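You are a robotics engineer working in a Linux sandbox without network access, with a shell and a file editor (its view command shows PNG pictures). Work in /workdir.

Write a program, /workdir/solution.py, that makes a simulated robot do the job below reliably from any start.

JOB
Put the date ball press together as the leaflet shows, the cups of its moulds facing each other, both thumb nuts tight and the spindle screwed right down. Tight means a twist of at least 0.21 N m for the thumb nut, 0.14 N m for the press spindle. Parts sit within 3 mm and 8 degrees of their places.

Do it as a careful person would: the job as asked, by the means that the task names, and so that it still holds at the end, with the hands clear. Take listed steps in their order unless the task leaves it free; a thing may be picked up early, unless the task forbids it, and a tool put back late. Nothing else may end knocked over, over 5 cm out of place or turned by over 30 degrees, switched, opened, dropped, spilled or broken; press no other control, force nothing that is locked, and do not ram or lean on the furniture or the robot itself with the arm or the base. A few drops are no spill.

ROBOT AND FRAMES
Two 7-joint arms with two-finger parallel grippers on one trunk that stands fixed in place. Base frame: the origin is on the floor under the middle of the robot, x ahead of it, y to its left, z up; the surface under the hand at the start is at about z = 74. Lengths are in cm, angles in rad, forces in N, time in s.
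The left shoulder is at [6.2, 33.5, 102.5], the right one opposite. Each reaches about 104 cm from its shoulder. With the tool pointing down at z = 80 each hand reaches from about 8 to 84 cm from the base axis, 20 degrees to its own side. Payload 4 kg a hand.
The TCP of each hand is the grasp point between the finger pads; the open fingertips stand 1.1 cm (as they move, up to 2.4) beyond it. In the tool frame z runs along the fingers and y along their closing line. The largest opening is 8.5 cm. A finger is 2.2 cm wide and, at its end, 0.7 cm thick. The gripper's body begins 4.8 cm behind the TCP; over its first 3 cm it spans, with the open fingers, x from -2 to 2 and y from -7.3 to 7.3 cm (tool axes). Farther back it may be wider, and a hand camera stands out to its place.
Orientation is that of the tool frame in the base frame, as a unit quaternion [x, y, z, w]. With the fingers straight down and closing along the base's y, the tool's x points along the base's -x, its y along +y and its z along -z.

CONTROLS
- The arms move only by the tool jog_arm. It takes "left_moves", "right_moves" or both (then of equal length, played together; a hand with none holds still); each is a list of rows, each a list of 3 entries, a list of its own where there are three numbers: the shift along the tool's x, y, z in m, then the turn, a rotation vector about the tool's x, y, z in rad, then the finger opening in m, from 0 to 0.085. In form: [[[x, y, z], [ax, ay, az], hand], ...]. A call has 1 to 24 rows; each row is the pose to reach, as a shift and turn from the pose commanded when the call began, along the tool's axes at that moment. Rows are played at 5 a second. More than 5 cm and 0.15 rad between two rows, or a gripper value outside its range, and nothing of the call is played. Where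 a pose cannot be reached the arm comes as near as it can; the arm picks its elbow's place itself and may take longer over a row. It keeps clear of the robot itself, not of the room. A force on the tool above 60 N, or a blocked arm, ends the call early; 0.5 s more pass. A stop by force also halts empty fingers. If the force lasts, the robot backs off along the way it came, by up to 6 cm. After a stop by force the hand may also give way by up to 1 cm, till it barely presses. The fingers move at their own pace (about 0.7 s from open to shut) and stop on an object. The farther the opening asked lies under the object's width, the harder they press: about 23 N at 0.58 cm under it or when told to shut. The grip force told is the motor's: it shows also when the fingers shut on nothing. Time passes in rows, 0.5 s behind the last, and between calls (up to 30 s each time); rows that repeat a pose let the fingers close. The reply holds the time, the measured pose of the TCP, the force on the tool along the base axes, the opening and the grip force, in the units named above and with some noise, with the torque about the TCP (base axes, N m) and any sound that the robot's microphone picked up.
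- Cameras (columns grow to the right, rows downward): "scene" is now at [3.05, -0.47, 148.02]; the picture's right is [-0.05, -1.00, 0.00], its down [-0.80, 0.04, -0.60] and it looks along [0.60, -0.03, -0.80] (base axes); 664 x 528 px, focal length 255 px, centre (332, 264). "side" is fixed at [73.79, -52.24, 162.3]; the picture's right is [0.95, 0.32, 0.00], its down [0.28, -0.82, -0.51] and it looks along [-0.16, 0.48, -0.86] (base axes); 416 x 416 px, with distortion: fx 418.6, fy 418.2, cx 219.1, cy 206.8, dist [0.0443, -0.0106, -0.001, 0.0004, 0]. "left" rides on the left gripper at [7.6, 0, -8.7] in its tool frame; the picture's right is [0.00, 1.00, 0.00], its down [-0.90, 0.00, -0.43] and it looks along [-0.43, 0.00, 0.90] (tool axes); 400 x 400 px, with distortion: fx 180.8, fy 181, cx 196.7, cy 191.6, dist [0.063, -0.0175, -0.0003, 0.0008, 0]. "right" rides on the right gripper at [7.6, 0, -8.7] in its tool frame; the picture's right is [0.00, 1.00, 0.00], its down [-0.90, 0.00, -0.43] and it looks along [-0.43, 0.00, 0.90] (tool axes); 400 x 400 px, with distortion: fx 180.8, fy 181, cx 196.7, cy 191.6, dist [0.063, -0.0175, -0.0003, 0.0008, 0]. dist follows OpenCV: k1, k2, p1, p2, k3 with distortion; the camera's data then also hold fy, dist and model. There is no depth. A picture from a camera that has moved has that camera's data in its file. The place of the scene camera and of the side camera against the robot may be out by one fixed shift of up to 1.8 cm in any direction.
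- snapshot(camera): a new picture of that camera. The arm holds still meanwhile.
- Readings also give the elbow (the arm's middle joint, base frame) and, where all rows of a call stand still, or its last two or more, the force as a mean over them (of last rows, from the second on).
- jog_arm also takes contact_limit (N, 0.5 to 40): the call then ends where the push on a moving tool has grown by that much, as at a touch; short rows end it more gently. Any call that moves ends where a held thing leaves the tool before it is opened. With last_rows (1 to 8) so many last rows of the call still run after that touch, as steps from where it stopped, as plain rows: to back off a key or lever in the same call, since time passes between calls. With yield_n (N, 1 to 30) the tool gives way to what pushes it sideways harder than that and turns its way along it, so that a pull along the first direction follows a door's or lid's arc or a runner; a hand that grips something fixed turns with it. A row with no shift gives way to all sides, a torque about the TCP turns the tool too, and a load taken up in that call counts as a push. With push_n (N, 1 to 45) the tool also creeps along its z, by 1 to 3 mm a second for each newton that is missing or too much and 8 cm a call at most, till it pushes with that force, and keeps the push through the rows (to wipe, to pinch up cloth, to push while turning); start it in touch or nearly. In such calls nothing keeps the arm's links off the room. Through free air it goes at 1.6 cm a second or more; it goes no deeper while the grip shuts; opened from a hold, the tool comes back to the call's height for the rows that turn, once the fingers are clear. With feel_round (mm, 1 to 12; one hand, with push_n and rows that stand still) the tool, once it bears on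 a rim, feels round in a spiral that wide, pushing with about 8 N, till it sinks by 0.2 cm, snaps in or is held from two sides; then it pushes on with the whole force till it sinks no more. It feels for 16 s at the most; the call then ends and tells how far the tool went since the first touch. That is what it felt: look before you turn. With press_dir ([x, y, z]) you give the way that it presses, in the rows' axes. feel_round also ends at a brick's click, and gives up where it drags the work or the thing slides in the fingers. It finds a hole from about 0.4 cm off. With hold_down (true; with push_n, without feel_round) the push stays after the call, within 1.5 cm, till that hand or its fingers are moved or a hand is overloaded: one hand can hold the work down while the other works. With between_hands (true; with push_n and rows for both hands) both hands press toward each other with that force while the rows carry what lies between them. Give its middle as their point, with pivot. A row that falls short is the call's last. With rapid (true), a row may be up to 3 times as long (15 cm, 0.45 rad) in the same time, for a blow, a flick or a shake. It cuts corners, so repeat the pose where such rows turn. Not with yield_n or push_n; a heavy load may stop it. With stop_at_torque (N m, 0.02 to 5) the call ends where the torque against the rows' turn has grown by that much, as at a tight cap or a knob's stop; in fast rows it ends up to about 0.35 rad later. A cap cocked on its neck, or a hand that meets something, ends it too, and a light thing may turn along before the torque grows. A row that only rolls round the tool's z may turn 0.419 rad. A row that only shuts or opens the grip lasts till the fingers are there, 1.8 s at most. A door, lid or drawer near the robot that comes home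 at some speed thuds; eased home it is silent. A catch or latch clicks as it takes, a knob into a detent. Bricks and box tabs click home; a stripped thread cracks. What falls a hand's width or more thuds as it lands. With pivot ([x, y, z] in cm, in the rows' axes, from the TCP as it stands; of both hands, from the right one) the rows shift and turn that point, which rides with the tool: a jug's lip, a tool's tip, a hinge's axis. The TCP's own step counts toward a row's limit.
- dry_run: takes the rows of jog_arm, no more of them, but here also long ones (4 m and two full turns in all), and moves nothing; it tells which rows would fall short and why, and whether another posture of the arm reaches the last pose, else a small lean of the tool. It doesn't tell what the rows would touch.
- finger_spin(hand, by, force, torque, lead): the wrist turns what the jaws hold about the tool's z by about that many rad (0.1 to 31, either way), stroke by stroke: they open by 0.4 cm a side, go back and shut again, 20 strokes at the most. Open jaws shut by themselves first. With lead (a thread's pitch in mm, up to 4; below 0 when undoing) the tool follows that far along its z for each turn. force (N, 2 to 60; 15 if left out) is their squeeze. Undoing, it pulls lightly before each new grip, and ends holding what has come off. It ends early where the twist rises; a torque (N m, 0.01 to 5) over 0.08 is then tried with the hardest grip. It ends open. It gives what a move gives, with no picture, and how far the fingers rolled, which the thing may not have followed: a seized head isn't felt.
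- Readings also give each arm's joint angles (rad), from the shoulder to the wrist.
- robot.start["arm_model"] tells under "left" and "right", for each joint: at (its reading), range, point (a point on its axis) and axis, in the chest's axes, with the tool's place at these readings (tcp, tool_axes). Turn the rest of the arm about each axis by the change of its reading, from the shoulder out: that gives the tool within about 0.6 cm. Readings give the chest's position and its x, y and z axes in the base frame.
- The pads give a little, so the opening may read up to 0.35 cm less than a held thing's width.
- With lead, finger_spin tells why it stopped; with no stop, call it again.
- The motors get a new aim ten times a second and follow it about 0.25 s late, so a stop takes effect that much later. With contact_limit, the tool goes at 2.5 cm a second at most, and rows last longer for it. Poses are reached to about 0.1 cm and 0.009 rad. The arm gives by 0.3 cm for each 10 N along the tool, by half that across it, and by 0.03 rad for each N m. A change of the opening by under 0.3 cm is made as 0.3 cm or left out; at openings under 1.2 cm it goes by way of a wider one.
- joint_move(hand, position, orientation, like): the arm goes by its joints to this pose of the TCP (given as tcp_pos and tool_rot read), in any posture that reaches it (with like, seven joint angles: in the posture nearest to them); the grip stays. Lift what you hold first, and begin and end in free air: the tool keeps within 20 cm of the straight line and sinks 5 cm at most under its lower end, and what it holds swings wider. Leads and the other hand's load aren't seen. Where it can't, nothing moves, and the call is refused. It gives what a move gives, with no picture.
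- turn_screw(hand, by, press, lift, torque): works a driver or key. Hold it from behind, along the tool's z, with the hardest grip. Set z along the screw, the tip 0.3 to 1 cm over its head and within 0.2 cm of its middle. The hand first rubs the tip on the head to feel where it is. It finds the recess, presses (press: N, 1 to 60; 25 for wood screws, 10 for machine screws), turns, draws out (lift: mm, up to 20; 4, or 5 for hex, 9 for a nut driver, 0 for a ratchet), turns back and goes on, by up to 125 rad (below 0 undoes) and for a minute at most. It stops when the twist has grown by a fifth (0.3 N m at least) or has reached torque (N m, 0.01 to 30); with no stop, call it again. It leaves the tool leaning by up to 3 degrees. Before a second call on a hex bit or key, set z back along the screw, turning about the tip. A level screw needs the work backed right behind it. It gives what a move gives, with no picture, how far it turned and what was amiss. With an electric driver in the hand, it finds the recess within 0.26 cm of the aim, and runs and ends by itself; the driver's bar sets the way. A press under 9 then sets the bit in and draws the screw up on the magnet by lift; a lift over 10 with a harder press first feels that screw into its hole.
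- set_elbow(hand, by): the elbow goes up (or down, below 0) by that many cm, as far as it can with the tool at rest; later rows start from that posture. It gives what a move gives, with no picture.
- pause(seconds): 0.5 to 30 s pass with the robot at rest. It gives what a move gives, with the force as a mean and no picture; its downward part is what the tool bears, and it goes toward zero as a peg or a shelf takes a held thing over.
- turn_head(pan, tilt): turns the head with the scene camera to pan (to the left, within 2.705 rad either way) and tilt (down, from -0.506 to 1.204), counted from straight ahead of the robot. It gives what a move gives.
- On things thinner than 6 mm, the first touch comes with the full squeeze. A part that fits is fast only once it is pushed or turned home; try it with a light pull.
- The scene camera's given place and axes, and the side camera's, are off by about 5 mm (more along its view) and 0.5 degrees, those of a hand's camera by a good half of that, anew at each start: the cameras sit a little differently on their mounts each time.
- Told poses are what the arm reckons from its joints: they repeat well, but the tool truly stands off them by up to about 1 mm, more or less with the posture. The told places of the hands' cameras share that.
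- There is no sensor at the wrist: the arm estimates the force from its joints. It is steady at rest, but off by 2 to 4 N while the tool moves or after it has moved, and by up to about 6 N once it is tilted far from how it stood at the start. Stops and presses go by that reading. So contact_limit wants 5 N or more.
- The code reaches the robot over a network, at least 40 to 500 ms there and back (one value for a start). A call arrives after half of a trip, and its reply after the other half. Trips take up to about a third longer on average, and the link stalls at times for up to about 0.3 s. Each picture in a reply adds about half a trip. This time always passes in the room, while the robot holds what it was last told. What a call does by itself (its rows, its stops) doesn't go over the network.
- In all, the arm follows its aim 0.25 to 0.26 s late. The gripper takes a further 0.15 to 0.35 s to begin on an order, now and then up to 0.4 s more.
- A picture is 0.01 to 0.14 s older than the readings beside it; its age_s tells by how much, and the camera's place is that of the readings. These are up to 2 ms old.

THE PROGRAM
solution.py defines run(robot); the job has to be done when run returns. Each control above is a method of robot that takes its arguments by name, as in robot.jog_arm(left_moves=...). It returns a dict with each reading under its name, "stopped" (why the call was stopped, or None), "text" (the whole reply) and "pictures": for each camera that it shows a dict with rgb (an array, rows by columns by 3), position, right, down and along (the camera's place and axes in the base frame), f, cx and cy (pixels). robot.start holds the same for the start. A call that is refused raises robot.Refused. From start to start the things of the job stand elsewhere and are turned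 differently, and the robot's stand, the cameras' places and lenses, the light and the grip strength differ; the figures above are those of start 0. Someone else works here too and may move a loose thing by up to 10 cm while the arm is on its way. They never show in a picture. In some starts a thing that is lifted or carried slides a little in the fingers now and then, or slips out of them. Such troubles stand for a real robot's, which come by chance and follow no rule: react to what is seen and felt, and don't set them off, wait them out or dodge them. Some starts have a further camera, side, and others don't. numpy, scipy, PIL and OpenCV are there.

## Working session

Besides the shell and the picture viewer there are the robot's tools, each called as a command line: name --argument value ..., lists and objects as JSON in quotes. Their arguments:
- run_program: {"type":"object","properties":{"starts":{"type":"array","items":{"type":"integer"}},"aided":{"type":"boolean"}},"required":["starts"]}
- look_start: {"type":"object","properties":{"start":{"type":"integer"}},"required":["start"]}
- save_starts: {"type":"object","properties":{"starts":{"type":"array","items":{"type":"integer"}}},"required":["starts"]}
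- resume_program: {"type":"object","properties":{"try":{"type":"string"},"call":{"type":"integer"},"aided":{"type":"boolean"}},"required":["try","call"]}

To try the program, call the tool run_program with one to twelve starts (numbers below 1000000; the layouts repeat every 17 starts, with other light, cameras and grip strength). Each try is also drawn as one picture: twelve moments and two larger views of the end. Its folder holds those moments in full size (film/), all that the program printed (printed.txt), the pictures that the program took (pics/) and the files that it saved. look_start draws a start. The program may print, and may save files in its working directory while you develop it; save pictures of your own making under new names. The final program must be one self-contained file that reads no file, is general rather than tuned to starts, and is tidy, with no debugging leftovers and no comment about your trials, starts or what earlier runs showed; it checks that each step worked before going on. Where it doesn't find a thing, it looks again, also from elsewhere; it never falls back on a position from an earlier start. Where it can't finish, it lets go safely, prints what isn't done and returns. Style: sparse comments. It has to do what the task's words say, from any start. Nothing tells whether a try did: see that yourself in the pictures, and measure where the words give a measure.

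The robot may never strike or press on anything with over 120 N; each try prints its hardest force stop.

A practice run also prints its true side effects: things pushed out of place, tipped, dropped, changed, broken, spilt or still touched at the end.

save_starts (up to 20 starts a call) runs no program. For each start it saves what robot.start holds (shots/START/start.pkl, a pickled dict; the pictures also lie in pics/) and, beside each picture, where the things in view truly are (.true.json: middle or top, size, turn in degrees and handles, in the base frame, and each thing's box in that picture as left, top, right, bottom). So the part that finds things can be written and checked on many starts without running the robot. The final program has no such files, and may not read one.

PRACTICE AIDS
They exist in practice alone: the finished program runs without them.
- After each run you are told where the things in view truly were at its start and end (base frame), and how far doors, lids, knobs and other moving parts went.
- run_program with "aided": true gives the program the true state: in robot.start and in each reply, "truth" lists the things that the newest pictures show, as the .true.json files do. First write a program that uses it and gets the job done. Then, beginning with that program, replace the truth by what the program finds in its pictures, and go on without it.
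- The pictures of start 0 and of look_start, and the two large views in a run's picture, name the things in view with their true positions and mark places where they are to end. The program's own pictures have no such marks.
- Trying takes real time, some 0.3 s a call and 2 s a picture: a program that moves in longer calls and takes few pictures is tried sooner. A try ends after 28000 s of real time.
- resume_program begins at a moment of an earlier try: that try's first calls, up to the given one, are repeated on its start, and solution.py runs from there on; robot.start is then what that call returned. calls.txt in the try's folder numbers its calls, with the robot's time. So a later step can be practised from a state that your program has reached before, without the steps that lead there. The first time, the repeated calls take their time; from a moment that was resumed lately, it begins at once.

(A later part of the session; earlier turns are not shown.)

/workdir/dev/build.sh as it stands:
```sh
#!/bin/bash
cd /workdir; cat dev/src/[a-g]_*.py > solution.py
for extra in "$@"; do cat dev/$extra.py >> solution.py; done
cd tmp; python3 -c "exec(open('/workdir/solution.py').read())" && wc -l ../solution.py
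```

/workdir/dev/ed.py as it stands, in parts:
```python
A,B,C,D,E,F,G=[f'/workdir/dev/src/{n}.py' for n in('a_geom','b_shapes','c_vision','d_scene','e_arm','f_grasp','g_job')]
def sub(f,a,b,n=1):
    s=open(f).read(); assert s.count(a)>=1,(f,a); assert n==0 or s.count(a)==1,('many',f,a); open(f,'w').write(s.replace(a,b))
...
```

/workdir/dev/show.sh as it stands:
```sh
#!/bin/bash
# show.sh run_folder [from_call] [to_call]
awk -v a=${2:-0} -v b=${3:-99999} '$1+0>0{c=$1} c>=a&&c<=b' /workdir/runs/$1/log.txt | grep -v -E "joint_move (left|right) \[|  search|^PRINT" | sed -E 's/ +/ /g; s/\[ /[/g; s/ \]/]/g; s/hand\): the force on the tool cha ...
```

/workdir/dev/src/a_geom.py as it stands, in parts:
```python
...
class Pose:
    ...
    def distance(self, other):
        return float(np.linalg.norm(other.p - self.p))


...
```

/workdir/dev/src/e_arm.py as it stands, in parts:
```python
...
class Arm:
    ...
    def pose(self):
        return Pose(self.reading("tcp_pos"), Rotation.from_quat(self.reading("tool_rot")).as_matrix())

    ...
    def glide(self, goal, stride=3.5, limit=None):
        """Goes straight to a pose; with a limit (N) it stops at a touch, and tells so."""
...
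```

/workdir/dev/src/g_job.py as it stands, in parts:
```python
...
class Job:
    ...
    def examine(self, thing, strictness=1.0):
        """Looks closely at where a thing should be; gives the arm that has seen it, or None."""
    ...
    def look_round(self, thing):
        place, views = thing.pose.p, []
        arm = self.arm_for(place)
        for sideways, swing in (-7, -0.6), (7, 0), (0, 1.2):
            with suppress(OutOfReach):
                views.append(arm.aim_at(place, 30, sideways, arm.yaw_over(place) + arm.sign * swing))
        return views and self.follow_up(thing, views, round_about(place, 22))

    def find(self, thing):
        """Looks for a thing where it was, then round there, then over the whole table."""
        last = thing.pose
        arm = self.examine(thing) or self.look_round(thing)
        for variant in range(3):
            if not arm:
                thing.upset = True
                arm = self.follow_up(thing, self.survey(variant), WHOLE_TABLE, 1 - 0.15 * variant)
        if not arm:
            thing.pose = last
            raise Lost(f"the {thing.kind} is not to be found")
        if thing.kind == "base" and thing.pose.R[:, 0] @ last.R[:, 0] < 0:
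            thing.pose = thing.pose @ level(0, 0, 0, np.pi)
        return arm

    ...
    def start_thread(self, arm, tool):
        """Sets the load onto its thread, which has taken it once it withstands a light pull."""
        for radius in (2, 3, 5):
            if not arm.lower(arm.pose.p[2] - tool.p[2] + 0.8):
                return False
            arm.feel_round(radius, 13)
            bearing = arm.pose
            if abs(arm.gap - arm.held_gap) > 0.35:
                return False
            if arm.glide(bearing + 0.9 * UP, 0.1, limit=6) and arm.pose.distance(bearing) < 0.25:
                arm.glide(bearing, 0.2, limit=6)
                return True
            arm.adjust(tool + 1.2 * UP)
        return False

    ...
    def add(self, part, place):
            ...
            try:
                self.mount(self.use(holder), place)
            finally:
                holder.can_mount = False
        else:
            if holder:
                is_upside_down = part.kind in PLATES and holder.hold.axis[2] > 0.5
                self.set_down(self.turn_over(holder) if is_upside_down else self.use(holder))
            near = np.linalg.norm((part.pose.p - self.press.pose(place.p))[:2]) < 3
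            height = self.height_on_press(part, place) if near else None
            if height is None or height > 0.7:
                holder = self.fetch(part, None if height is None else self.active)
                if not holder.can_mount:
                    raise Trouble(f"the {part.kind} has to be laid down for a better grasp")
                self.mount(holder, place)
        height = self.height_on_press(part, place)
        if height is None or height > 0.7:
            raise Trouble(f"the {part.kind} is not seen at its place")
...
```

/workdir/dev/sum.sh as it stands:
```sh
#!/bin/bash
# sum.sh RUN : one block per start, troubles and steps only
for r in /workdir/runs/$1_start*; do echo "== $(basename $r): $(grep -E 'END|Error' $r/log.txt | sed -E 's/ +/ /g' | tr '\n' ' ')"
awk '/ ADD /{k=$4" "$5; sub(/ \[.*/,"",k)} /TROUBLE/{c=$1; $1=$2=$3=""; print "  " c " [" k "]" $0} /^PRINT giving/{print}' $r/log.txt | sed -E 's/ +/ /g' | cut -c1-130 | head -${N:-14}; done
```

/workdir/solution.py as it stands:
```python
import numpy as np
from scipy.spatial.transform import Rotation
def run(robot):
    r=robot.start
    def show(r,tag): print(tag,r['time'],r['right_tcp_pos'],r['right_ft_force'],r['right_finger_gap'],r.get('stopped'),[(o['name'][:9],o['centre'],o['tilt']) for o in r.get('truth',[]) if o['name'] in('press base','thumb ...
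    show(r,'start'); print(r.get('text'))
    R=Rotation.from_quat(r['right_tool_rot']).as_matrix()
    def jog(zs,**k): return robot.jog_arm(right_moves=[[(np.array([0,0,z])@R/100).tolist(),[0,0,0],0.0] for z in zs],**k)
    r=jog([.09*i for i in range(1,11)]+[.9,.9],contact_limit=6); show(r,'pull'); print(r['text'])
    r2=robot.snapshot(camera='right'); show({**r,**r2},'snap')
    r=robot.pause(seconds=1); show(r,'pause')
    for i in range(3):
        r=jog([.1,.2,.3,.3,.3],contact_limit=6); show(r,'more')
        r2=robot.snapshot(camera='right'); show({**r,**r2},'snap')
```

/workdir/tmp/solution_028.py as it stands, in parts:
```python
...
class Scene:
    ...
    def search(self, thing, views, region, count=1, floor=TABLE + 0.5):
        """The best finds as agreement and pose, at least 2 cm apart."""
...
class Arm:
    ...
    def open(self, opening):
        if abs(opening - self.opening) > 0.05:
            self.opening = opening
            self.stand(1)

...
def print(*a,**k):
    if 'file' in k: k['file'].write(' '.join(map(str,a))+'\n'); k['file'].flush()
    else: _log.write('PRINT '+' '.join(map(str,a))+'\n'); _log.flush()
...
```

```bash
cd /workdir; cp tmp/solution_028.py solution.py; cat > dev/t33.py <<'EOF'
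import glob,re,collections
C=collections.Counter()
for f in sorted(glob.glob('runs/02[5689]_start*/log.txt')):
    L=open(f).read().split('\n'); kind=None; inside=False
    for i,l in enumerate(L):
        if ' ADD ' in l: kind=l.split()[3]
        if 'start_thread' in l: inside=True; k=0
        if 'threaded' in l or ' ADD ' in l: inside=False
        if inside and ' feel ' in l:
            k+=1
            c=int(l.split()[0]); z=float(re.search(r'\[([^\]]*)\]',l).group(1).split()[2]); n=L[i+1]
            if n.split() and n.split()[0]==str(c+1) and 'jog_arm' in n:
                z2=float(re.search(r'\[([^\]]*)\]',n).group(1).split()[2]); ok='threaded True' in L[i+2]
                C[kind,k,'touch',ok]+=1
                if not ok or abs(z2-z)>0.15: print(f[5:16],c,kind,'touch, rise %.2f'%(z2-z),ok)
            else: C[kind,k,'free']+=1; print(f[5:16],c,kind,k,'no touch',re.sub(' +',' ',l)[30:170].replace("the right tool went since the first touch",'').replace("the left tool went since the first touch",''))
print(sorted(C.items()))
EOF
python3 dev/t33.py
```

```text
025_start42 356 nut 1 no touch [56.01 4.15 88.8 ] F [-0.8, 1.0, 1.2] gap 2.61 [': [-0.07, -0.11, 0.03]'] ht hand): it sank and bea
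025_start42 362 nut 2 no touch [56.06 4.19 88.76] F [-2.7, 0.7, 0.5] gap 2.61 [': [-0.02, -0.02, -0.02]'] ht hand): it sank and be
025_start42 443 spindle 1 no touch  [47.31 5.88 90.54] F [-2.2, 0.0, 0.6] gap 4.6 [': [-0.08, -0.07, -0.14]'] ht hand): it sank and be
025_start44 329 nut 1 no touch [55.62 3.82 88.72] F [0.2, -0.4, -0.4] gap 2.59 [': [-0.03, -0.02, -0.05]'] ht hand): it sank and b
025_start45 302 nut 1 no touch [56.3 0.36 88.77] F [3.2, -3.2, 0.6] gap 2.59 [': [-0.02, -0.1, -0.05]'] ht hand): it sank and bear
025_start45 308 nut 2 no touch [56.3 0.33 88.75] F [1.5, -0.2, -0.7] gap 2.59 [': [0.12, -0.19, -0.38]'] ht hand): it sank and bea
026_start46 598 spindle 1 no touch  [47.61 -1.71 92.95] F [-2.8, 1.8, 6.1] gap 4.56 [': [0.07, -0.12, -0.01]'] 
026_start46 604 spindle 2 no touch  [47.66 -1.59 87.68] F [-2.1, -0.2, -0.7] gap 3.41 [': [-0.11, -0.32, -1.89]'] ht hand): it sank an
028_start52 296 nut 1 no touch [56.24 4.14 88.35] F [-2.4, -2.6, 9.4] gap 2.77 [': [-0.02, 0.07, -0.39]'] 
028_start53 409 spindle 1 no touch  [48.56 0.07 90.94] F [1.3, 1.7, 5.5] gap 4.56 [': [-0.01, 0.0, -0.01]'] 
028_start55 329 nut 1 no touch [55.71 1.38 88.71] F [-1.6, -1.9, 8.1] gap 2.6 [': [-0.02, -0.01, -0.08]'] 
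028_start56 402 spindle 1 no touch  [47.87 8.19 90.92] F [-5.3, -4.9, 8.2] gap 4.56 [': [0.0, 0.01, -0.06]'] 
028_start56 408 spindle 2 no touch  [47.86 8.17 90.93] F [-2.7, -3.3, 0.7] gap 4.56 [': [-0.04, 0.01, -0.05]'] ht hand): it sank and b
028_start57 468 spindle 1 no touch  [49.62 -0.89 89.58] F [-0.8, 1.3, 1.7] gap 4.6 [': [0.01, 0.01, -0.01]'] 
028_start58 391 spindle 1 no touch  [48.56 1.6 90.77] F [-1.7, -0.1, 2.3] gap 4.56 [': [0.03, -0.09, -1.77]'] ht hand): it sank and be
028_start60 316 nut 1 no touch [40.59 11.33 88.68] F [1.5, -4.1, 8.4] gap 2.8 [': [-0.22, 0.07, -0.52]'] 
028_start60 322 nut 2 no touch [40.64 11.29 88.25] F [-1.3, 0.4, 1.3] gap 2.8 [': [-0.05, -0.09, -0.65]'] ht hand): it sank and be
028_start60 327 nut 3 no touch [40.48 11.67 87.83] F [0.2, -2.7, 11.6] gap 2.76 [': [-0.17, 0.3, -0.38]'] 
[(('nut', 1, 'free'), 6), (('nut', 1, 'touch', True), 51), (('nut', 2, 'free'), 3), (('nut', 2, 'touch', True), 2), (('nut', 3, 'free'), 1), (('spindle', 1, 'free'), 6), (('spindle', 1, 'touch', True), 20), (('spindle', 2, 'free'), 2), (('spindle', 2, 'touch', True), 4), (('spindle', 3, 'touch', True), 1)]
```

```bash
cd /workdir; cat dev/ed.py; cat > dev/e6b.py <<'EOF'
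import sys; sys.path.insert(0,'/workdir/dev')
from ed import *
sub(G,"""            if arm.glide(bearing + 0.9 * UP, 0.1, limit=6) and arm.pose.distance(bearing) < 0.25:
""","""            if arm.glide(bearing + 1.4 * UP, 0.12, limit=6) or arm.pose.distance(bearing) < 0.3:
""")
sub(G,"""        arm = self.examine(thing) or self.look_round(thing)
        for variant in range(3):
""","""        arm = self.examine(thing)
        if not arm and thing is not self.press:
            self.find(self.press)
        arm = arm or self.look_round(thing)
        for variant in range(3):
""")
sub(G,"""[:2]) < 3
            height""","""[:2]) < (12 if part.upset else 3)
            height""")
EOF
python3 dev/e6b.py && dev/build.sh harness
```

```text
A,B,C,D,E,F,G=[f'/workdir/dev/src/{n}.py' for n in('a_geom','b_shapes','c_vision','d_scene','e_arm','f_grasp','g_job')]
def sub(f,a,b,n=1):
    s=open(f).read(); assert s.count(a)>=1,(f,a); assert n==0 or s.count(a)==1,('many',f,a); open(f,'w').write(s.replace(a,b))
def between(f,a,b,new):
    s=open(f).read(); i=s.index(a); j=s.index(b,i) if b else len(s); open(f,'w').write(s[:i]+new+s[j:])
1904 ../solution.py
```

View /workdir/runs/028_start58/film.png

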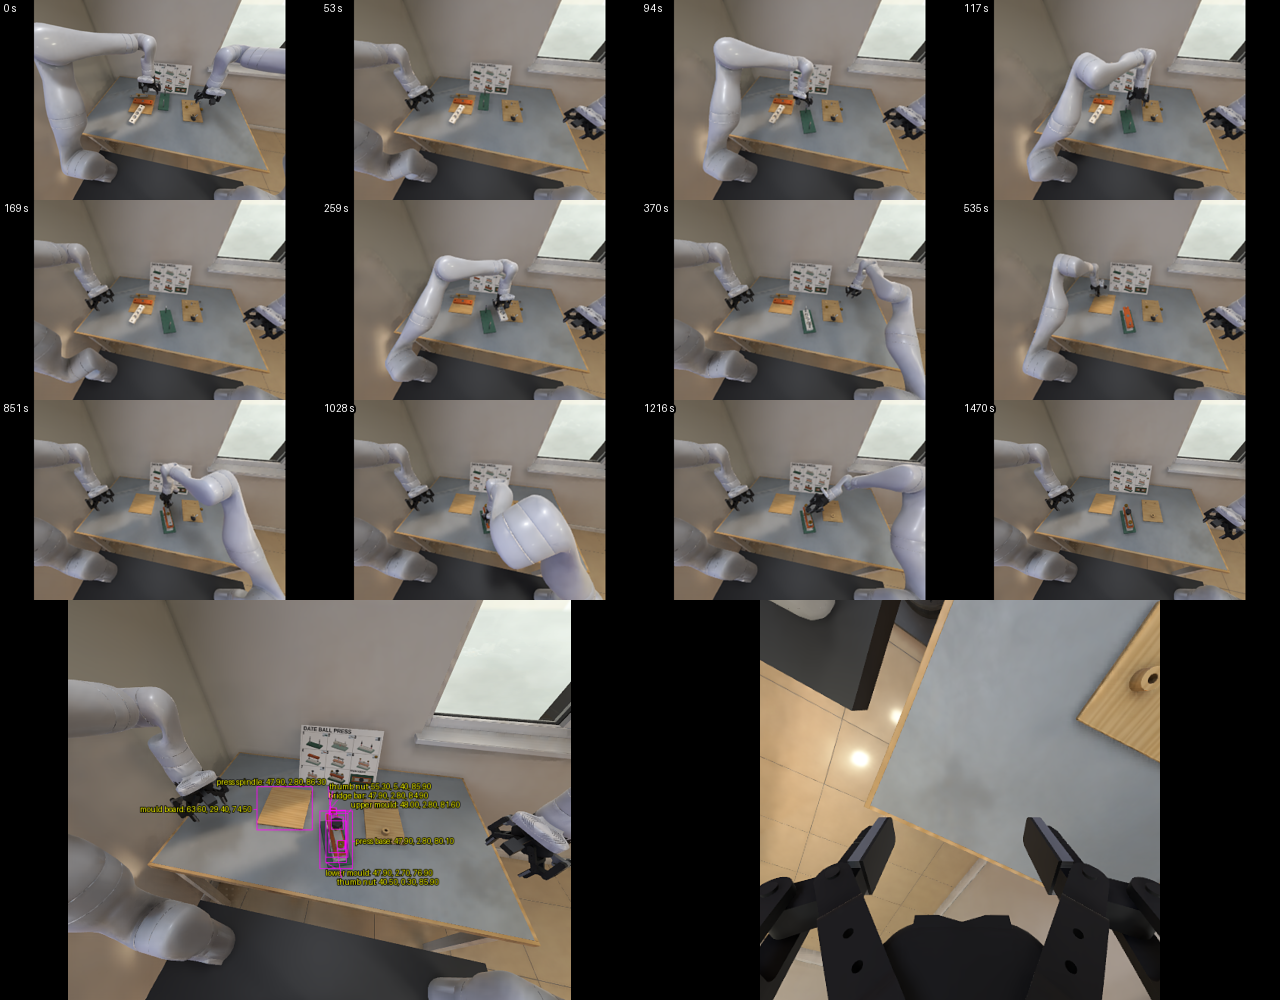

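run_program --starts '[63,64,65,66,67,68,69,70,71,72,73,74]' --aided true

```text
start 63: the program ran to its end; ended at 1467 s after 444 calls; force stops 0; side effects: none; picture: runs/030_start63/film.png
truly, at the start (base frame, cm): press base middle [63.7, -5.4, 80.1], turned 4.0 degrees; lower mould middle [48.0, 26.9, 75.7], turned 82.0 degrees; upper mould middle [63.1, 21.4, 76.2], turned -110.0 degrees; bridge bar middle [75.0, 27.2, 76.1], turned 77.0 degrees; coil spring middle [73.4, -31.6, 76.2], turned 19.0 degrees; coil spring middle [77.4, -37.2, 74.9], turned -101.0 degrees; thumb nut middle [65.5, -26.4, 75.7], turned 78.0 degrees; thumb nut middle [65.6, -38.5, 75.7], turned 91.0 degrees; press spindle middle [53.4, -29.9, 77.5], turned 23.0 degrees; peg board middle [64.1, -30.7, 75.6], turned -102.0 degrees; mould board middle [62.8, 21.5, 74.5], turned -110.0 degrees; leaflet middle [93.5, -17.7, 87.3], turned -90.0 degrees
truly, at the end (base frame, cm): press base middle [47.7, -1.9, 80.1], turned -13.0 degrees; lower mould middle [47.7, -1.9, 76.9], turned 167.0 degrees; upper mould middle [47.7, -1.9, 81.6], turned 167.0 degrees; bridge bar middle [47.7, -1.9, 84.9], turned -13.0 degrees; coil spring middle [40.1, -0.1, 79.2], turned 25.0 degrees; coil spring middle [55.3, -3.7, 79.2], turned 165.0 degrees; thumb nut middle [40.1, -0.1, 85.9], turned -65.0 degrees; thumb nut middle [55.3, -3.6, 85.9], turned 6.0 degrees; press spindle middle [47.7, -1.9, 86.3], turned -51.0 degrees; peg board middle [64.1, -30.7, 75.6], turned -102.0 degrees; mould board middle [62.8, 21.5, 74.5], turned -110.0 degrees

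start 64: the program ran to its end; ended at 1515 s after 441 calls; force stops 0; side effects: none; picture: runs/030_start64/film.png
truly, at the start (base frame, cm): press base middle [67.3, -14.0, 80.1], turned -20.0 degrees; lower mould middle [52.6, 24.0, 75.1], turned 94.0 degrees; upper mould middle [72.6, 18.1, 76.2], turned 85.0 degrees; bridge bar middle [78.5, 20.1, 76.1], turned -93.0 degrees; coil spring middle [83.4, -34.9, 75.2], turned -10.0 degrees; coil spring middle [71.0, -33.6, 76.2], turned 82.0 degrees; thumb nut middle [70.0, -29.4, 75.7], turned 90.0 degrees; thumb nut middle [70.0, -38.5, 75.7], turned 90.0 degrees; press spindle middle [57.9, -32.0, 77.5], turned 142.0 degrees; peg board middle [69.5, -34.0, 75.6], turned -90.0 degrees; mould board middle [70.0, 20.6, 74.5], turned -93.0 degrees
truly, at the end (base frame, cm): press base middle [47.1, -3.6, 80.1], turned -28.0 degrees; lower mould middle [47.1, -3.7, 76.9], turned 152.0 degrees; upper mould middle [47.1, -3.7, 81.6], turned 152.0 degrees; bridge bar middle [47.1, -3.7, 84.9], turned -28.0 degrees; coil spring middle [54.0, -7.3, 79.2], turned -13.0 degrees; coil spring middle [40.2, -0.1, 79.2], turned 89.0 degrees; thumb nut middle [40.2, 0.0, 85.9], turned 59.0 degrees; thumb nut middle [54.0, -7.2, 85.9], turned 62.0 degrees; press spindle middle [47.1, -3.7, 86.3], turned -128.0 degrees; peg board middle [69.5, -34.0, 75.6], turned -90.0 degrees

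start 65: the program ran to its end; ended at 1362 s after 428 calls; force stops 0; side effects: none; picture: runs/030_start65/film.png
truly, at the start (base frame, cm): press base middle [60.6, -3.8, 80.1], turned 177.0 degrees; lower mould middle [50.3, 22.1, 76.1], turned -93.0 degrees; upper mould middle [57.0, 19.9, 76.2], turned -97.0 degrees; bridge bar middle [70.0, 19.5, 76.1], turned -53.0 degrees; coil spring middle [44.3, -23.9, 74.9], turned -89.0 degrees; coil spring middle [68.8, -29.0, 76.2], turned 23.0 degrees; thumb nut middle [61.8, -19.6, 75.2], turned -57.0 degrees; thumb nut middle [62.1, -34.5, 75.7], turned 23.0 degrees; press spindle middle [52.0, -29.0, 78.3], turned 90.0 degrees; peg board middle [59.5, -29.0, 75.6], turned -90.0 degrees; mould board middle [58.8, 21.6, 74.5], turned -93.0 degrees
truly, at the end (base frame, cm): press base middle [48.2, -1.6, 80.1], turned 169.0 degrees; lower mould middle [48.3, -1.6, 76.9], turned -11.0 degrees; upper mould middle [48.2, -1.6, 81.6], turned -11.0 degrees; bridge bar middle [48.2, -1.6, 84.9], turned -12.0 degrees; coil spring middle [40.6, -0.2, 79.2], turned -108.0 degrees; coil spring middle [55.9, -3.1, 79.2], turned 27.0 degrees; thumb nut middle [40.6, -0.1, 85.9], turned -102.0 degrees; thumb nut middle [55.9, -3.2, 85.9], turned 5.0 degrees; press spindle middle [48.2, -1.6, 86.3], turned 94.0 degrees; peg board middle [59.5, -29.0, 75.6], turned -90.0 degrees; mould board middle [58.8, 21.6, 74.5], turned -93.0 degrees

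start 66: the program ran to its end; ended at 1470 s after 435 calls; force stops 0; side effects: none; picture: runs/030_start66/film.png
truly, at the start (base frame, cm): press base middle [63.9, 6.1, 80.1], turned 176.0 degrees; lower mould middle [46.0, 31.3, 76.0], turned 151.0 degrees; upper mould middle [59.7, 29.8, 76.2], turned -99.0 degrees; bridge bar middle [67.8, 28.4, 76.1], turned -99.0 degrees; coil spring middle [69.8, -22.8, 76.2], turned -77.0 degrees; coil spring middle [75.0, -19.1, 74.9], turned -91.0 degrees; thumb nut middle [63.4, -20.1, 75.7], turned -84.0 degrees; thumb nut middle [61.6, -33.0, 74.9], turned 37.0 degrees; press spindle middle [51.9, -22.6, 78.3], turned 85.0 degrees; peg board middle [59.4, -23.2, 75.6], turned -95.0 degrees; mould board middle [59.4, 29.8, 74.5], turned -99.0 degrees
truly, at the end (base frame, cm): press base middle [47.7, 2.7, 80.1], turned -162.0 degrees; lower mould middle [47.7, 2.7, 76.9], turned -162.0 degrees; upper mould middle [47.7, 2.6, 81.6], turned -162.0 degrees; bridge bar middle [47.6, 2.6, 84.9], turned -162.0 degrees; coil spring middle [55.1, 5.1, 79.2], turned -81.0 degrees; coil spring middle [40.2, 0.3, 79.2], turned -96.0 degrees; thumb nut middle [40.3, 0.3, 85.9], turned -116.0 degrees; thumb nut middle [55.1, 5.1, 85.9], turned 12.0 degrees; press spindle middle [47.6, 2.6, 86.3], turned 90.0 degrees; mould board middle [59.4, 29.8, 74.5], turned -99.0 degrees; peg board middle [59.4, -23.2, 75.6], turned -95.0 degrees

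start 67: the program ran to its end; ended at 1476 s after 472 calls; force stops 0; side effects: none; picture: runs/030_start67/film.png
truly, at the start (base frame, cm): press base middle [64.7, -4.4, 80.1], turned 72.0 degrees; lower mould middle [50.5, 21.4, 75.9], turned 73.0 degrees; upper mould middle [64.4, 22.2, 76.2], turned -90.0 degrees; bridge bar middle [78.0, 22.7, 75.8], turned -97.0 degrees; coil spring middle [74.5, -40.3, 74.9], turned -177.0 degrees; coil spring middle [76.7, -21.1, 76.2], turned -65.0 degrees; thumb nut middle [66.1, -26.3, 75.7], turned 32.0 degrees; thumb nut middle [68.5, -38.7, 75.3], turned -8.0 degrees; press spindle middle [57.1, -28.3, 78.3], turned 88.0 degrees; mould board middle [64.1, 22.2, 74.5], turned -90.0 degrees; peg board middle [64.6, -28.6, 75.6], turned -92.0 degrees
truly, at the end (base frame, cm): press base middle [48.7, -1.6, 80.1], turned 0.0 degrees; lower mould middle [48.7, -1.6, 76.9], turned 0.0 degrees; upper mould middle [48.7, -1.7, 81.6], turned 0.0 degrees; bridge bar middle [48.7, -1.6, 84.9], turned 180.0 degrees; coil spring middle [56.6, -1.6, 79.2], turned -130.0 degrees; coil spring middle [41.0, -1.6, 79.2], turned -78.0 degrees; thumb nut middle [56.5, -1.6, 85.9], turned 39.0 degrees; thumb nut middle [40.9, -1.6, 85.9], turned 97.0 degrees; press spindle middle [48.7, -1.6, 86.3], turned 89.0 degrees; peg board middle [64.6, -28.6, 75.6], turned -92.0 degrees; mould board middle [64.1, 22.2, 74.5], turned -90.0 degrees

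start 68: the program ran to its end; ended at 1486 s after 423 calls; force stops 0; side effects: none; picture: runs/030_start68/film.png
truly, at the start (base frame, cm): press base middle [61.5, -7.7, 80.1], turned 156.0 degrees; lower mould middle [48.8, 25.6, 75.8], turned -47.0 degrees; upper mould middle [66.0, 25.4, 76.2], turned -92.0 degrees; bridge bar middle [74.2, 31.4, 76.1], turned -106.0 degrees; coil spring middle [57.8, -24.3, 76.2], turned -5.0 degrees; coil spring middle [71.7, -38.3, 76.2], turned -29.0 degrees; thumb nut middle [72.1, -23.5, 75.7], turned -24.0 degrees; thumb nut middle [67.3, -34.9, 75.7], turned 83.0 degrees; press spindle middle [60.0, -29.3, 78.3], turned 83.0 degrees; peg board middle [67.4, -30.3, 75.6], turned -97.0 degrees; mould board middle [65.7, 25.4, 74.5], turned -92.0 degrees
truly, at the end (base frame, cm): press base middle [47.4, -2.8, 80.1], turned 160.0 degrees; lower mould middle [47.5, -2.9, 76.9], turned -20.0 degrees; upper mould middle [47.5, -2.9, 81.6], turned -20.0 degrees; bridge bar middle [47.5, -2.9, 84.9], turned -20.0 degrees; coil spring middle [40.0, -0.1, 79.2], turned -8.0 degrees; coil spring middle [54.8, -5.5, 79.2], turned -12.0 degrees; thumb nut middle [54.8, -5.4, 85.9], turned -102.0 degrees; thumb nut middle [40.1, -0.1, 85.9], turned 33.0 degrees; press spindle middle [47.5, -2.9, 86.3], turned 80.0 degrees; peg board middle [67.4, -30.3, 75.6], turned -97.0 degrees; mould board middle [65.7, 25.4, 74.5], turned -92.0 degrees

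start 69: the program ran to its end; ended at 1447 s after 433 calls; force stops 0; side effects: none; picture: runs/030_start69/film.png
truly, at the start (base frame, cm): press base middle [67.8, 4.9, 80.1], turned -177.0 degrees; lower mould middle [47.9, 33.8, 75.9], turned 180.0 degrees; upper mould middle [63.3, 33.4, 76.2], turned 79.0 degrees; bridge bar middle [76.7, 36.2, 75.9], turned -126.0 degrees; coil spring middle [73.5, -24.5, 76.2], turned 29.0 degrees; coil spring middle [78.7, -19.9, 74.9], turned 88.0 degrees; thumb nut middle [67.3, -14.5, 75.7], turned 63.0 degrees; thumb nut middle [62.7, -19.4, 75.7], turned -114.0 degrees; press spindle middle [54.0, -15.1, 77.5], turned 140.0 degrees; mould board middle [62.5, 31.5, 74.5], turned -93.0 degrees; peg board middle [63.9, -17.9, 75.6], turned -92.0 degrees
truly, at the end (base frame, cm): press base middle [47.8, 2.9, 80.1], turned -174.0 degrees; lower mould middle [47.8, 2.8, 76.9], turned -174.0 degrees; upper mould middle [47.8, 2.8, 81.6], turned 6.0 degrees; bridge bar middle [47.9, 2.9, 84.9], turned -175.0 degrees; coil spring middle [55.5, 3.7, 79.2], turned 40.0 degrees; coil spring middle [40.0, 2.1, 79.2], turned 58.0 degrees; thumb nut middle [40.0, 2.1, 85.9], turned 51.0 degrees; thumb nut middle [55.6, 3.6, 85.9], turned -140.0 degrees; press spindle middle [47.9, 2.9, 86.3], turned -112.0 degrees; mould board middle [62.5, 31.6, 74.5], turned -93.0 degrees

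start 70: the program ran to its end; ended at 1485 s after 440 calls; force stops 0; side effects: none; picture: runs/030_start70/film.png
truly, at the start (base frame, cm): press base middle [68.0, 1.9, 80.1], turned -140.0 degrees; lower mould middle [45.8, 29.4, 75.6], turned -113.0 degrees; upper mould middle [63.7, 28.4, 76.2], turned -89.0 degrees; bridge bar middle [57.8, 26.7, 76.1], turned 96.0 degrees; coil spring middle [72.0, -14.7, 75.2], turned -41.0 degrees; coil spring middle [69.4, -27.4, 76.2], turned 42.0 degrees; thumb nut middle [67.8, -20.1, 75.7], turned 121.0 degrees; thumb nut middle [64.2, -25.6, 75.7], turned -74.0 degrees; press spindle middle [57.7, -23.0, 78.3], turned 85.0 degrees; mould board middle [63.4, 28.4, 74.5], turned -89.0 degrees; peg board middle [65.2, -23.7, 75.6], turned -95.0 degrees
truly, at the end (base frame, cm): press base middle [48.1, -0.3, 80.1], turned 176.0 degrees; lower mould middle [48.1, -0.3, 76.9], turned 176.0 degrees; upper mould middle [48.1, -0.3, 81.6], turned -4.0 degrees; bridge bar middle [48.1, -0.4, 84.9], turned 176.0 degrees; coil spring middle [55.9, -1.0, 79.2], turned -41.0 degrees; coil spring middle [40.2, 0.2, 79.2], turned 48.0 degrees; thumb nut middle [55.9, -0.9, 85.9], turned 128.0 degrees; thumb nut middle [40.3, 0.2, 85.9], turned -85.0 degrees; press spindle middle [48.1, -0.4, 86.3], turned 69.0 degrees; mould board middle [63.4, 28.4, 74.5], turned -89.0 degrees; peg board middle [65.2, -23.7, 75.6], turned -95.0 degrees

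start 71: the program ran to its end; ended at 1393 s after 435 calls; force stops 0; side effects: none; picture: runs/030_start71/film.png
truly, at the start (base frame, cm): press base middle [60.0, 0.2, 80.1], turned 111.0 degrees; lower mould middle [42.2, 24.9, 75.8], turned 156.0 degrees; upper mould middle [59.6, 26.0, 76.2], turned -88.0 degrees; bridge bar middle [73.8, 34.3, 75.8], turned -120.0 degrees; coil spring middle [74.1, -20.7, 74.9], turned 90.0 degrees; coil spring middle [66.4, -33.4, 75.2], turned -107.0 degrees; thumb nut middle [63.2, -14.7, 75.3], turned -101.0 degrees; thumb nut middle [56.2, -25.6, 75.7], turned 167.0 degrees; press spindle middle [48.4, -22.7, 77.5], turned -10.0 degrees; peg board middle [59.5, -24.0, 75.6], turned -90.0 degrees; mould board middle [59.3, 26.0, 74.5], turned -88.0 degrees
truly, at the end (base frame, cm): press base middle [48.0, 1.0, 80.1], turned 161.0 degrees; lower mould middle [47.9, 0.9, 76.9], turned 161.0 degrees; upper mould middle [48.0, 1.0, 81.6], turned -19.0 degrees; bridge bar middle [48.0, 1.0, 84.9], turned -19.0 degrees; coil spring middle [55.3, -1.6, 79.2], turned -77.0 degrees; coil spring middle [40.6, 3.5, 79.2], turned -116.0 degrees; thumb nut middle [55.4, -1.6, 85.9], turned -102.0 degrees; thumb nut middle [40.6, 3.5, 85.9], turned 110.0 degrees; press spindle middle [48.0, 1.0, 86.3], turned -45.0 degrees; mould board middle [59.3, 26.0, 74.5], turned -88.0 degrees; peg board middle [59.5, -24.0, 75.6], turned -90.0 degrees

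start 72: the program ran to its end; ended at 1489 s after 450 calls; force stops 0; side effects: none; picture: runs/030_start72/film.png
truly, at the start (base frame, cm): press base middle [62.6, -4.9, 80.1], turned 74.0 degrees; lower mould middle [50.0, 25.0, 75.8], turned -9.0 degrees; upper mould middle [66.2, 24.4, 76.2], turned -98.0 degrees; bridge bar middle [78.5, 16.0, 75.8], turned -94.0 degrees; coil spring middle [50.6, -25.6, 75.2], turned 0.0 degrees; coil spring middle [75.8, -32.0, 76.2], turned 70.0 degrees; thumb nut middle [60.5, -23.3, 75.7], turned 24.0 degrees; thumb nut middle [64.7, -38.5, 74.9], turned 13.0 degrees; press spindle middle [57.0, -29.0, 78.3], turned 90.0 degrees; peg board middle [64.5, -29.0, 75.6], turned -90.0 degrees; mould board middle [65.9, 24.4, 74.5], turned -98.0 degrees
truly, at the end (base frame, cm): press base middle [47.8, 0.6, 80.1], turned 6.0 degrees; lower mould middle [47.8, 0.6, 76.9], turned 6.0 degrees; upper mould middle [47.8, 0.6, 81.6], turned -174.0 degrees; bridge bar middle [47.8, 0.6, 84.9], turned -174.0 degrees; coil spring middle [55.5, 1.4, 79.2], turned 4.0 degrees; coil spring middle [40.0, -0.2, 79.2], turned 69.0 degrees; thumb nut middle [55.5, 1.5, 85.9], turned 6.0 degrees; thumb nut middle [40.0, -0.2, 85.9], turned -4.0 degrees; press spindle middle [47.8, 0.6, 86.3], turned 93.0 degrees; peg board middle [64.5, -29.0, 75.6], turned -90.0 degrees; mould board middle [65.9, 24.4, 74.5], turned -98.0 degrees

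start 73: the program ran to its end; ended at 1495 s after 460 calls; force stops 0; side effects: none; picture: runs/030_start73/film.png
truly, at the start (base frame, cm): press base middle [67.1, 5.4, 80.1], turned 15.0 degrees; lower mould middle [56.2, 34.6, 76.1], turned -107.0 degrees; upper mould middle [64.6, 32.0, 76.2], turned -107.0 degrees; bridge bar middle [76.3, 37.1, 76.1], turned 100.0 degrees; coil spring middle [60.1, -7.4, 76.2], turned 155.0 degrees; coil spring middle [49.2, -15.8, 74.9], turned 90.0 degrees; thumb nut middle [62.6, -11.8, 75.7], turned 73.0 degrees; thumb nut middle [65.0, -18.5, 75.7], turned 90.0 degrees; press spindle middle [57.0, -14.0, 78.3], turned 90.0 degrees; peg board middle [64.5, -14.0, 75.6], turned -90.0 degrees; mould board middle [64.3, 32.1, 74.5], turned -107.0 degrees
truly, at the end (base frame, cm): press base middle [48.2, 7.0, 80.1], turned -9.0 degrees; lower mould middle [48.3, 7.0, 76.9], turned 171.0 degrees; upper mould middle [48.2, 7.0, 81.6], turned 170.0 degrees; bridge bar middle [48.1, 7.1, 84.9], turned 171.0 degrees; coil spring middle [55.9, 5.8, 79.2], turned 152.0 degrees; coil spring middle [40.6, 8.4, 79.2], turned 83.0 degrees; thumb nut middle [40.5, 8.3, 85.9], turned 11.0 degrees; thumb nut middle [55.9, 5.8, 85.9], turned 68.0 degrees; press spindle middle [48.1, 7.1, 86.3], turned 67.0 degrees; mould board middle [64.3, 32.1, 74.5], turned -107.0 degrees

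start 74: the program ran to its end; ended at 2031 s after 669 calls; force stops 0; side effects: none; picture: runs/030_start74/film.png
truly, at the start (base frame, cm): press base middle [58.9, 0.3, 80.1], turned 169.0 degrees; lower mould middle [47.3, 24.3, 76.1], turned 118.0 degrees; upper mould middle [59.5, 25.6, 76.2], turned -88.0 degrees; bridge bar middle [72.8, 31.9, 76.0], turned 130.0 degrees; coil spring middle [61.3, -17.8, 76.2], turned -23.0 degrees; coil spring middle [74.0, -23.2, 74.9], turned -83.0 degrees; thumb nut middle [52.1, -21.1, 75.7], turned -159.0 degrees; thumb nut middle [62.9, -25.7, 75.7], turned 174.0 degrees; press spindle middle [45.4, -25.7, 76.5], turned -118.0 degrees; mould board middle [59.2, 25.6, 74.5], turned -88.0 degrees; peg board middle [59.4, -25.4, 75.6], turned -81.0 degrees; leaflet middle [86.7, -10.1, 87.3], turned -87.0 degrees
truly, at the end (base frame, cm): press base middle [48.2, 0.8, 80.1], turned 178.0 degrees; lower mould middle [48.1, 0.8, 76.9], turned 178.0 degrees; upper mould middle [48.3, 0.8, 81.6], turned -2.0 degrees; bridge bar middle [48.2, 0.9, 84.9], turned 178.0 degrees; coil spring middle [56.1, 0.7, 79.2], turned -39.0 degrees; coil spring middle [40.5, 1.1, 79.2], turned -170.0 degrees; thumb nut middle [56.0, 0.6, 85.9], turned 115.0 degrees; thumb nut middle [40.4, 1.1, 85.9], turned 141.0 degrees; press spindle middle [48.2, 0.9, 86.3], turned 51.0 degrees; peg board middle [59.4, -25.4, 75.6], turned -81.0 degrees; mould board middle [59.2, 25.6, 74.5], turned -88.0 degrees
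```

```bash
cd /workdir; N=16 dev/sum.sh 030
```

```text
== 030_start63:  444 1466.9 END done 8 cpu 66 real 1811 
 103 [lower mould] the lower mould is no longer where it was (q0.06)
== 030_start64:  441 1514.7 END done 8 cpu 68 real 1791 
 111 [lower mould] the lower mould slipped out of the fingers (q0.97)
== 030_start65:  428 1362.1 END done 8 cpu 63 real 1663 
== 030_start66:  435 1470.3 END done 8 cpu 76 real 1795 
 140 [spring] the spring is no longer where it was (q0.00)
== 030_start67:  472 1475.7 END done 8 cpu 74 real 1856 
 251 [bar] the bar has to be laid down for a better grasp (q0.23)
 253 [bar] the bar slipped out of the fingers (q0.23)
 302 [nut] the nut slipped out of the fingers (q0.79)
== 030_start68:  423 1485.4 END done 8 cpu 63 real 1814 
== 030_start69:  433 1447.2 END done 8 cpu 67 real 1742 
== 030_start70:  440 1484.9 END done 8 cpu 62 real 1733 
== 030_start71:  435 1392.9 END done 8 cpu 67 real 1753 
== 030_start72:  449 1488.4 END done 8 cpu 67 real 1770 
 248 [bar] the bar has to be laid down for a better grasp (q0.69)
 249 [bar] reach: joint_move was refused: it found no way there; nothing moved (q0.69)
== 030_start73:  460 1495.3 END done 8 cpu 74 real 1880 
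 145 [spring] the fingers closed to 0.0 cm on the spring (q0.68)
== 030_start74:  669 2030.9 END done 8 cpu 105 real 2418 
 182 [spring] the fingers closed to 0.0 cm on the spring (q0.43)
 237 [upper mould] the upper mould slipped out of the fingers (q0.97)
 321 [nut] the nut slipped out of the fingers (q0.79)
 390 [nut] the nut did not go on (q0.33)
 467 [nut] the nut is not seen at its place (q0.00)
 523 [nut] the nut did not go on (q0.83)
 554 [nut] the nut did not go on (q0.80)
```

```bash
cd /workdir; W=150 dev/show.sh 030_start74 318 575 | sed -E 's/the (left|right) tool went since the first touch//' | grep -v -E "press q|way_in| mount$" | cut -c1-140 | head -120
```

```text
 320 640.2 hold q0.79 [0. 0. 1.87] pitch 0.2 nut [52.15 -21.17 93.76] err [0.05 -0.07 0.06] t0/0
 321 642.8 jog_arm right [58.47 -0.82 92.17] F [-2.1, 0.3, 1.4] gap 0.0 [] stopped in row 7 (right hand): the held thing left the tool
 321 642.8 SOUND heard: thud
 321 642.8 TROUBLE the nut slipped out of the fingers (q0.79)
 321 642.8 ADD nut [7.8 0. 12.95] cpu 62 real 757
 326 648.6 height None q0.00 nut [58.46 -0.83 74.75] err [2.56 9.57 -0.55] t0/90
 335 663.9 examine None nut [55.79 -10.37 75.4] err [-0.11 0.03 0.1] t90/90
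 340 675.5 examine left base [48.21 0.64 80.2] err [-0.09 -0.06 0.1] t0/0 dyaw -0.4
 353 717.1 examine right nut [55.92 -10.2 75.35] err [0.02 0.2 0.05] t77/90
 353 717.1 grasp right cost 2.85 direct w 2.7 open 4.3 lean 14 yaw 240 room [0.46 2.94]
 356 725.5 again q0.33 nut [55.63 -10.71 75.34] err [-0.27 -0.31 0.04] t76/90
 360 734.7 took gap 2.6 force 41.2 [-0.1 0. 1.9] pitch 65.3
 363 739.9 hold q0.24 [-0.1 0. 1.9] pitch 65.3 nut [55.52 -10.7 94.35] err [-0.28 -0.4 -0.05] t76/90
 365 743.7 hold q0.27 [-0.1 0. 1.9] pitch 65.3 nut [59.62 -1.31 89.39] err [0.02 -0.11 -0.31] t0/15
 367 745.8 hold q0.54 [-0.1 0. 1.9] pitch 65.3 nut [52.43 2.68 89.41] err [0.03 -0.02 -0.29] t0/15
 369 747.7 hold q0.34 [-0.1 0. 1.9] pitch 65.3 nut [56.03 0.68 87.92] err [0.03 -0.02 -0.28] t0/15
 370 749.5 start_thread base [48.13 0.6 80.16] err [-0.17 -0.1 0.06] t0/0 dyaw -0.5 off [-0.01 -0.01 1.11]
 371 751.9 jog_arm right [55.11 -0.73 88.03] F [-4.0, -0.6, 2.0] gap 2.6 [] touch
 372 769.2 jog_arm right feel [55.16 -0.63 87.57] F [-2.2, -1.0, 9.2] gap 2.6 [': [0.03, 0.08, -0.44]'] 
 377 779.1 jog_arm right [55.19 -0.76 88.03] F [-3.1, 0.3, 2.3] gap 2.6 [] touch
 378 789.1 jog_arm right feel [55.33 -0.6 87.62] F [-4.2, -1.5, 2.7] gap 2.6 [': [0.16, 0.21, -0.4]'] ht hand
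 383 799.0 jog_arm right [55.19 -0.76 88.] F [-3.2, -0.8, 3.1] gap 2.6 [] touch
 384 809.5 jog_arm right feel [55.27 -0.54 87.62] F [-4.0, -2.3, 2.7] gap 2.6 [': [0.11, 0.25, -0.38]'] ht ha
 388 817.0 threaded False [-0.03 -0.04 1.19]
 390 818.3 hold q0.33 [-0.1 0. 1.9] pitch 65.3 nut [55.91 0.62 87.88] err [0.01 -0.08 -0.32] t0/15
 390 818.3 TROUBLE the nut did not go on (q0.33)
 390 818.3 ADD nut [7.8 0. 12.95] cpu 87 real 1005
 392 820.2 hold q0.28 [-0.1 0. 1.9] pitch 65.3 nut [59.46 -1.32 89.39] err [0.06 -0.02 -0.31] t0/15
 394 822.4 hold q0.55 [-0.1 0. 1.9] pitch 65.3 nut [52.34 2.6 89.32] err [-0.06 -0.1 -0.28] t0/15
 396 824.2 hold q0.42 [-0.1 0. 1.9] pitch 65.3 nut [56. 0.69 87.88] err [-0. -0.11 -0.32] t0/15
 399 828.7 start_thread base [48.16 0.58 80.16] err [-0.14 -0.12 0.06] t0/0 dyaw -0.6 off [0.04 -0.03 1.15]
 400 831.1 jog_arm right [55.21 -0.78 88.02] F [-2.7, -0.2, 2.2] gap 2.6 [] touch
 401 840.2 jog_arm right feel [55.19 -0.7 87.5] F [-3.5, -0.5, 1.7] gap 2.6 [': [-0.02, 0.1, -0.52]'] ht hand
 406 850.2 jog_arm right [55.13 -0.81 87.97] F [-3.7, 0.1, 1.8] gap 2.6 [] touch
 407 860.4 jog_arm right feel [55.22 -0.59 87.58] F [-4.4, -1.6, 2.6] gap 2.6 [': [0.07, 0.19, -0.39]'] ht ha
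 408 861.9 jog_arm right [55.22 -0.65 87.66] F [-8.2, -10.3, 3.9] gap 2.6 [] touch
 409 863.2 threaded True [0.08 0.23 -0.13]
 416 874.2 height -0.03 q0.77 nut [56. 0.71 86.7] err [0. 0.01 -0.] t2/0
 425 955.1 finger_spin right [56.08 0.7 88.44] F [0.0, 1.3, 0.6] gap 4.2 ['fingers rolled: 17.453'] 
 426 1014.9 finger_spin right [56.15 0.76 88.25] F [-1.7, 0.1, 0.5] gap 4.2 ['fingers rolled: 12.566'] 
 427 1067.0 finger_spin right [56.07 0.71 88.14] F [-1.2, 1.3, -0.1] gap 4.16 ['fingers rolled: 7.854'] the twist at the wrist rose to the t
 428 1079.4 finger_spin right [56.1 0.71 88.14] F [-0.8, 1.2, -0.5] gap 4.12 ['fingers rolled: 0.017'] the twist at the wrist rose to the to
 435 1090.3 height -0.04 q0.83 nut [56.02 0.7 85.91] err [0.02 -0. 0.01] t2/0
 435 1090.3 ADD nut [-7.8 0. 12.95] cpu 88 real 1310
 439 1095.9 examine right nut [62.8 -25.77 75.75] err [-0.1 -0.07 0.05] t0/0
 439 1095.9 grasp right cost 0.00 direct w 2.7 open 4.3 lean 0 yaw 293 room [0.66 3.]
 442 1102.3 again q0.76 nut [62.81 -25.8 75.74] err [-0.09 -0.1 0.04] t0/0
 445 1110.1 took gap 2.6 force 40.8 [-0.02 0. 1.98] pitch 0.1
 448 1115.3 hold q0.76 [-0.02 0. 1.98] pitch 0.1 nut [62.75 -25.76 93.76] err [0.05 -0.06 -0.04] t0/1
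 450 1118.9 hold q0.80 [-0.02 0. 1.98] pitch 0.1 nut [43.92 2.83 89.31] err [0.02 -0.07 0.01] t0/1
 452 1121.0 hold q0.83 [-0.02 0. 1.98] pitch 0.1 nut [36.91 -1.2 89.39] err [0.01 -0.1 -0.01] t0/1
 454 1123.0 hold q0.84 [-0.02 0. 1.98] pitch 0.1 nut [40.37 0.84 87.95] err [0.07 -0.06 -0.05] t0/1
 456 1126.3 start_thread base [48.23 0.7 80.21] err [0.03 0. 0.11] t0/0 dyaw -0.2 off [-0.02 -0. 1.14]
 457 1128.7 jog_arm right [40.49 0.7 88.9] F [0.7, 1.3, 0.3] gap 2.6 [] touch
 458 1146.0 jog_arm right feel [40.48 0.7 88.87] F [-0.9, -1.8, 8.0] gap 2.6 [': [0.0, 0.0, -0.03]'] 
 459 1148.2 jog_arm right [40.33 0.86 89.21] F [-2.5, -0.2, 5.1] gap 2.6 [] touch
 460 1149.8 jog_arm right [40.31 0.88 89.21] F [-1.1, 0.0, -0.4] gap 2.6 [] touch
 460 1149.8 threaded True [-0.11 0.13 0.23]
 461 1151.2 SOUND heard: thud
 467 1158.3 height None q0.00 nut [40.33 0.87 86.98] err [-15.67 0.17 1.08] t0/0
 467 1158.3 TROUBLE the nut is not seen at its place (q0.00)
 467 1158.3 ADD nut [-7.8 0. 12.95] cpu 92 real 1385
 471 1162.7 height None q0.00 nut [40.33 0.87 86.98] err [-15.67 0.17 1.08] t0/0
 480 1181.0 examine left nut [48.44 13.28 75.4] err [0.04 -0.12 0.1] t90/90
 480 1181.0 grasp left cost 3.57 direct w 2.7 open 4.3 lean 30 yaw 270 room [0.29 3.]
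 485 1199.5 again q0.69 nut [48.46 13.55 75.39] err [0.06 0.15 0.09] t90/90
 491 1211.5 took gap 2.6 force 41.0 [0.52 0. 1.87] pitch 59.9
 494 1216.7 hold q0.68 [0.52 0. 1.87] pitch 59.9 nut [48.49 13.49 94.46] err [-0.01 0.19 0.06] t90/90
 496 1221.1 hold q0.65 [0.52 0. 1.87] pitch 59.9 nut [42.97 -2.37 89.28] err [-0.03 -0.07 0.18] t0/0
 500 1226.3 hold q0.67 [0.52 0. 1.87] pitch 59.9 nut [37.82 3.76 89.31] err [-0.08 -0.04 0.21] t0/0
 504 1231.3 hold q0.77 [0.52 0. 1.87] pitch 59.9 nut [40.47 0.81 87.86] err [-0.03 -0.09 0.16] t0/0
 507 1235.9 start_thread base [48.32 0.68 80.19] err [0.12 -0.12 0.09] t0/0 dyaw -0.1 off [-0.01 0.06 1.19]
 508 1238.1 jog_arm left [38.97 -0.48 87.73] F [-2.2, -2.4, 1.9] gap 2.56 [] touch
 509 1255.6 jog_arm left feel [38.86 -0.65 87.31] F [8.8, -0.6, 10.2] gap 2.56 [': [-0.1, -0.17, -0.3]'] 
 512 1262.9 jog_arm left [39.06 -0.53 87.69] F [2.2, -0.4, 3.9] gap 2.56 [] touch
 513 1271.7 jog_arm left feel [38.86 -0.55 87.34] F [0.5, -0.2, 3.4] gap 2.6 [': [-0.22, -0.02, -0.36]'] ft ha
 516 1278.9 jog_arm left [39.08 -0.51 87.69] F [1.4, -0.3, 3.4] gap 2.6 [] touch
 517 1287.7 jog_arm left feel [38.81 -0.53 87.34] F [1.2, -1.1, 3.1] gap 2.6 [': [-0.27, -0.03, -0.36]'] ft ha
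 521 1295.2 threaded False [-0.02 -0.01 1.15]
 523 1296.5 hold q0.83 [0.52 0. 1.87] pitch 59.9 nut [40.49 0.69 87.87] err [-0.11 -0.11 -0.03] t0/1
 523 1296.5 TROUBLE the nut did not go on (q0.83)
 523 1296.5 ADD nut [-7.8 0. 12.95] cpu 97 real 1538
 527 1301.5 hold q0.76 [0.52 0. 1.87] pitch 59.9 nut [43.06 -2.49 89.37] err [-0.14 -0.09 -0.13] t0/1
 531 1306.7 hold q0.82 [0.52 0. 1.87] pitch 59.9 nut [37.95 3.75 89.39] err [-0.15 -0.15 -0.11] t0/1
 535 1311.6 hold q0.83 [0.52 0. 1.87] pitch 59.9 nut [40.44 0.7 87.87] err [-0.16 -0.1 -0.13] t0/1
 536 1313.6 start_thread base [48.3 0.68 80.19] err [0.1 -0.12 0.09] t0/0 dyaw -0.1 off [0.03 0. 1.13]
 537 1316.0 jog_arm left [39.09 -0.5 87.7] F [1.0, -0.8, 3.5] gap 2.6 [] touch
 538 1333.3 jog_arm left feel [38.82 -0.55 87.31] F [0.6, -1.5, 9.2] gap 2.6 [': [-0.27, -0.03, -0.37]'] 
 541 1340.7 jog_arm left [39.08 -0.51 87.68] F [1.0, -0.7, 2.8] gap 2.6 [] touch
 542 1351.1 jog_arm left feel [38.79 -0.61 87.31] F [1.6, 0.2, 4.9] gap 2.6 [': [-0.27, -0.08, -0.38]'] ft han
 547 1361.0 jog_arm left [39.05 -0.52 87.66] F [3.4, -0.9, 2.9] gap 2.6 [] touch
 548 1371.3 jog_arm left feel [38.8 -0.58 87.32] F [3.7, -1.7, 2.8] gap 2.6 [': [-0.25, -0.1, -0.37]'] ft hand
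 552 1378.8 threaded False [0.04 0.01 1.22]
 554 1380.2 hold q0.80 [0.52 0. 1.87] pitch 59.9 nut [40.54 0.7 87.83] err [-0.16 -0.1 -0.07] t0/0
 554 1380.2 TROUBLE the nut did not go on (q0.80)
 554 1380.2 ADD nut [-7.8 0. 12.95] cpu 98 real 1667
 554 1380.2 set_down
 558 1393.7 jog_arm left [46.06 51.87 76.38] F [-0.4, -0.1, 1.3] gap 2.6 [] touch
 567 1419.8 examine left nut [46.04 53.57 74.75] err [-0.06 -0.03 0.05] t0/0
 567 1419.8 grasp left cost 0.00 direct w 2.7 open 4.3 lean 0 yaw 106 room [0.62 3.]
 570 1426.8 again q0.62 nut [46.1 53.53 74.74] err [0. -0.07 0.04] t0/0
 574 1435.9 took gap 2.75 force 40.6 [0. 0. 1.86] pitch 0.1
```

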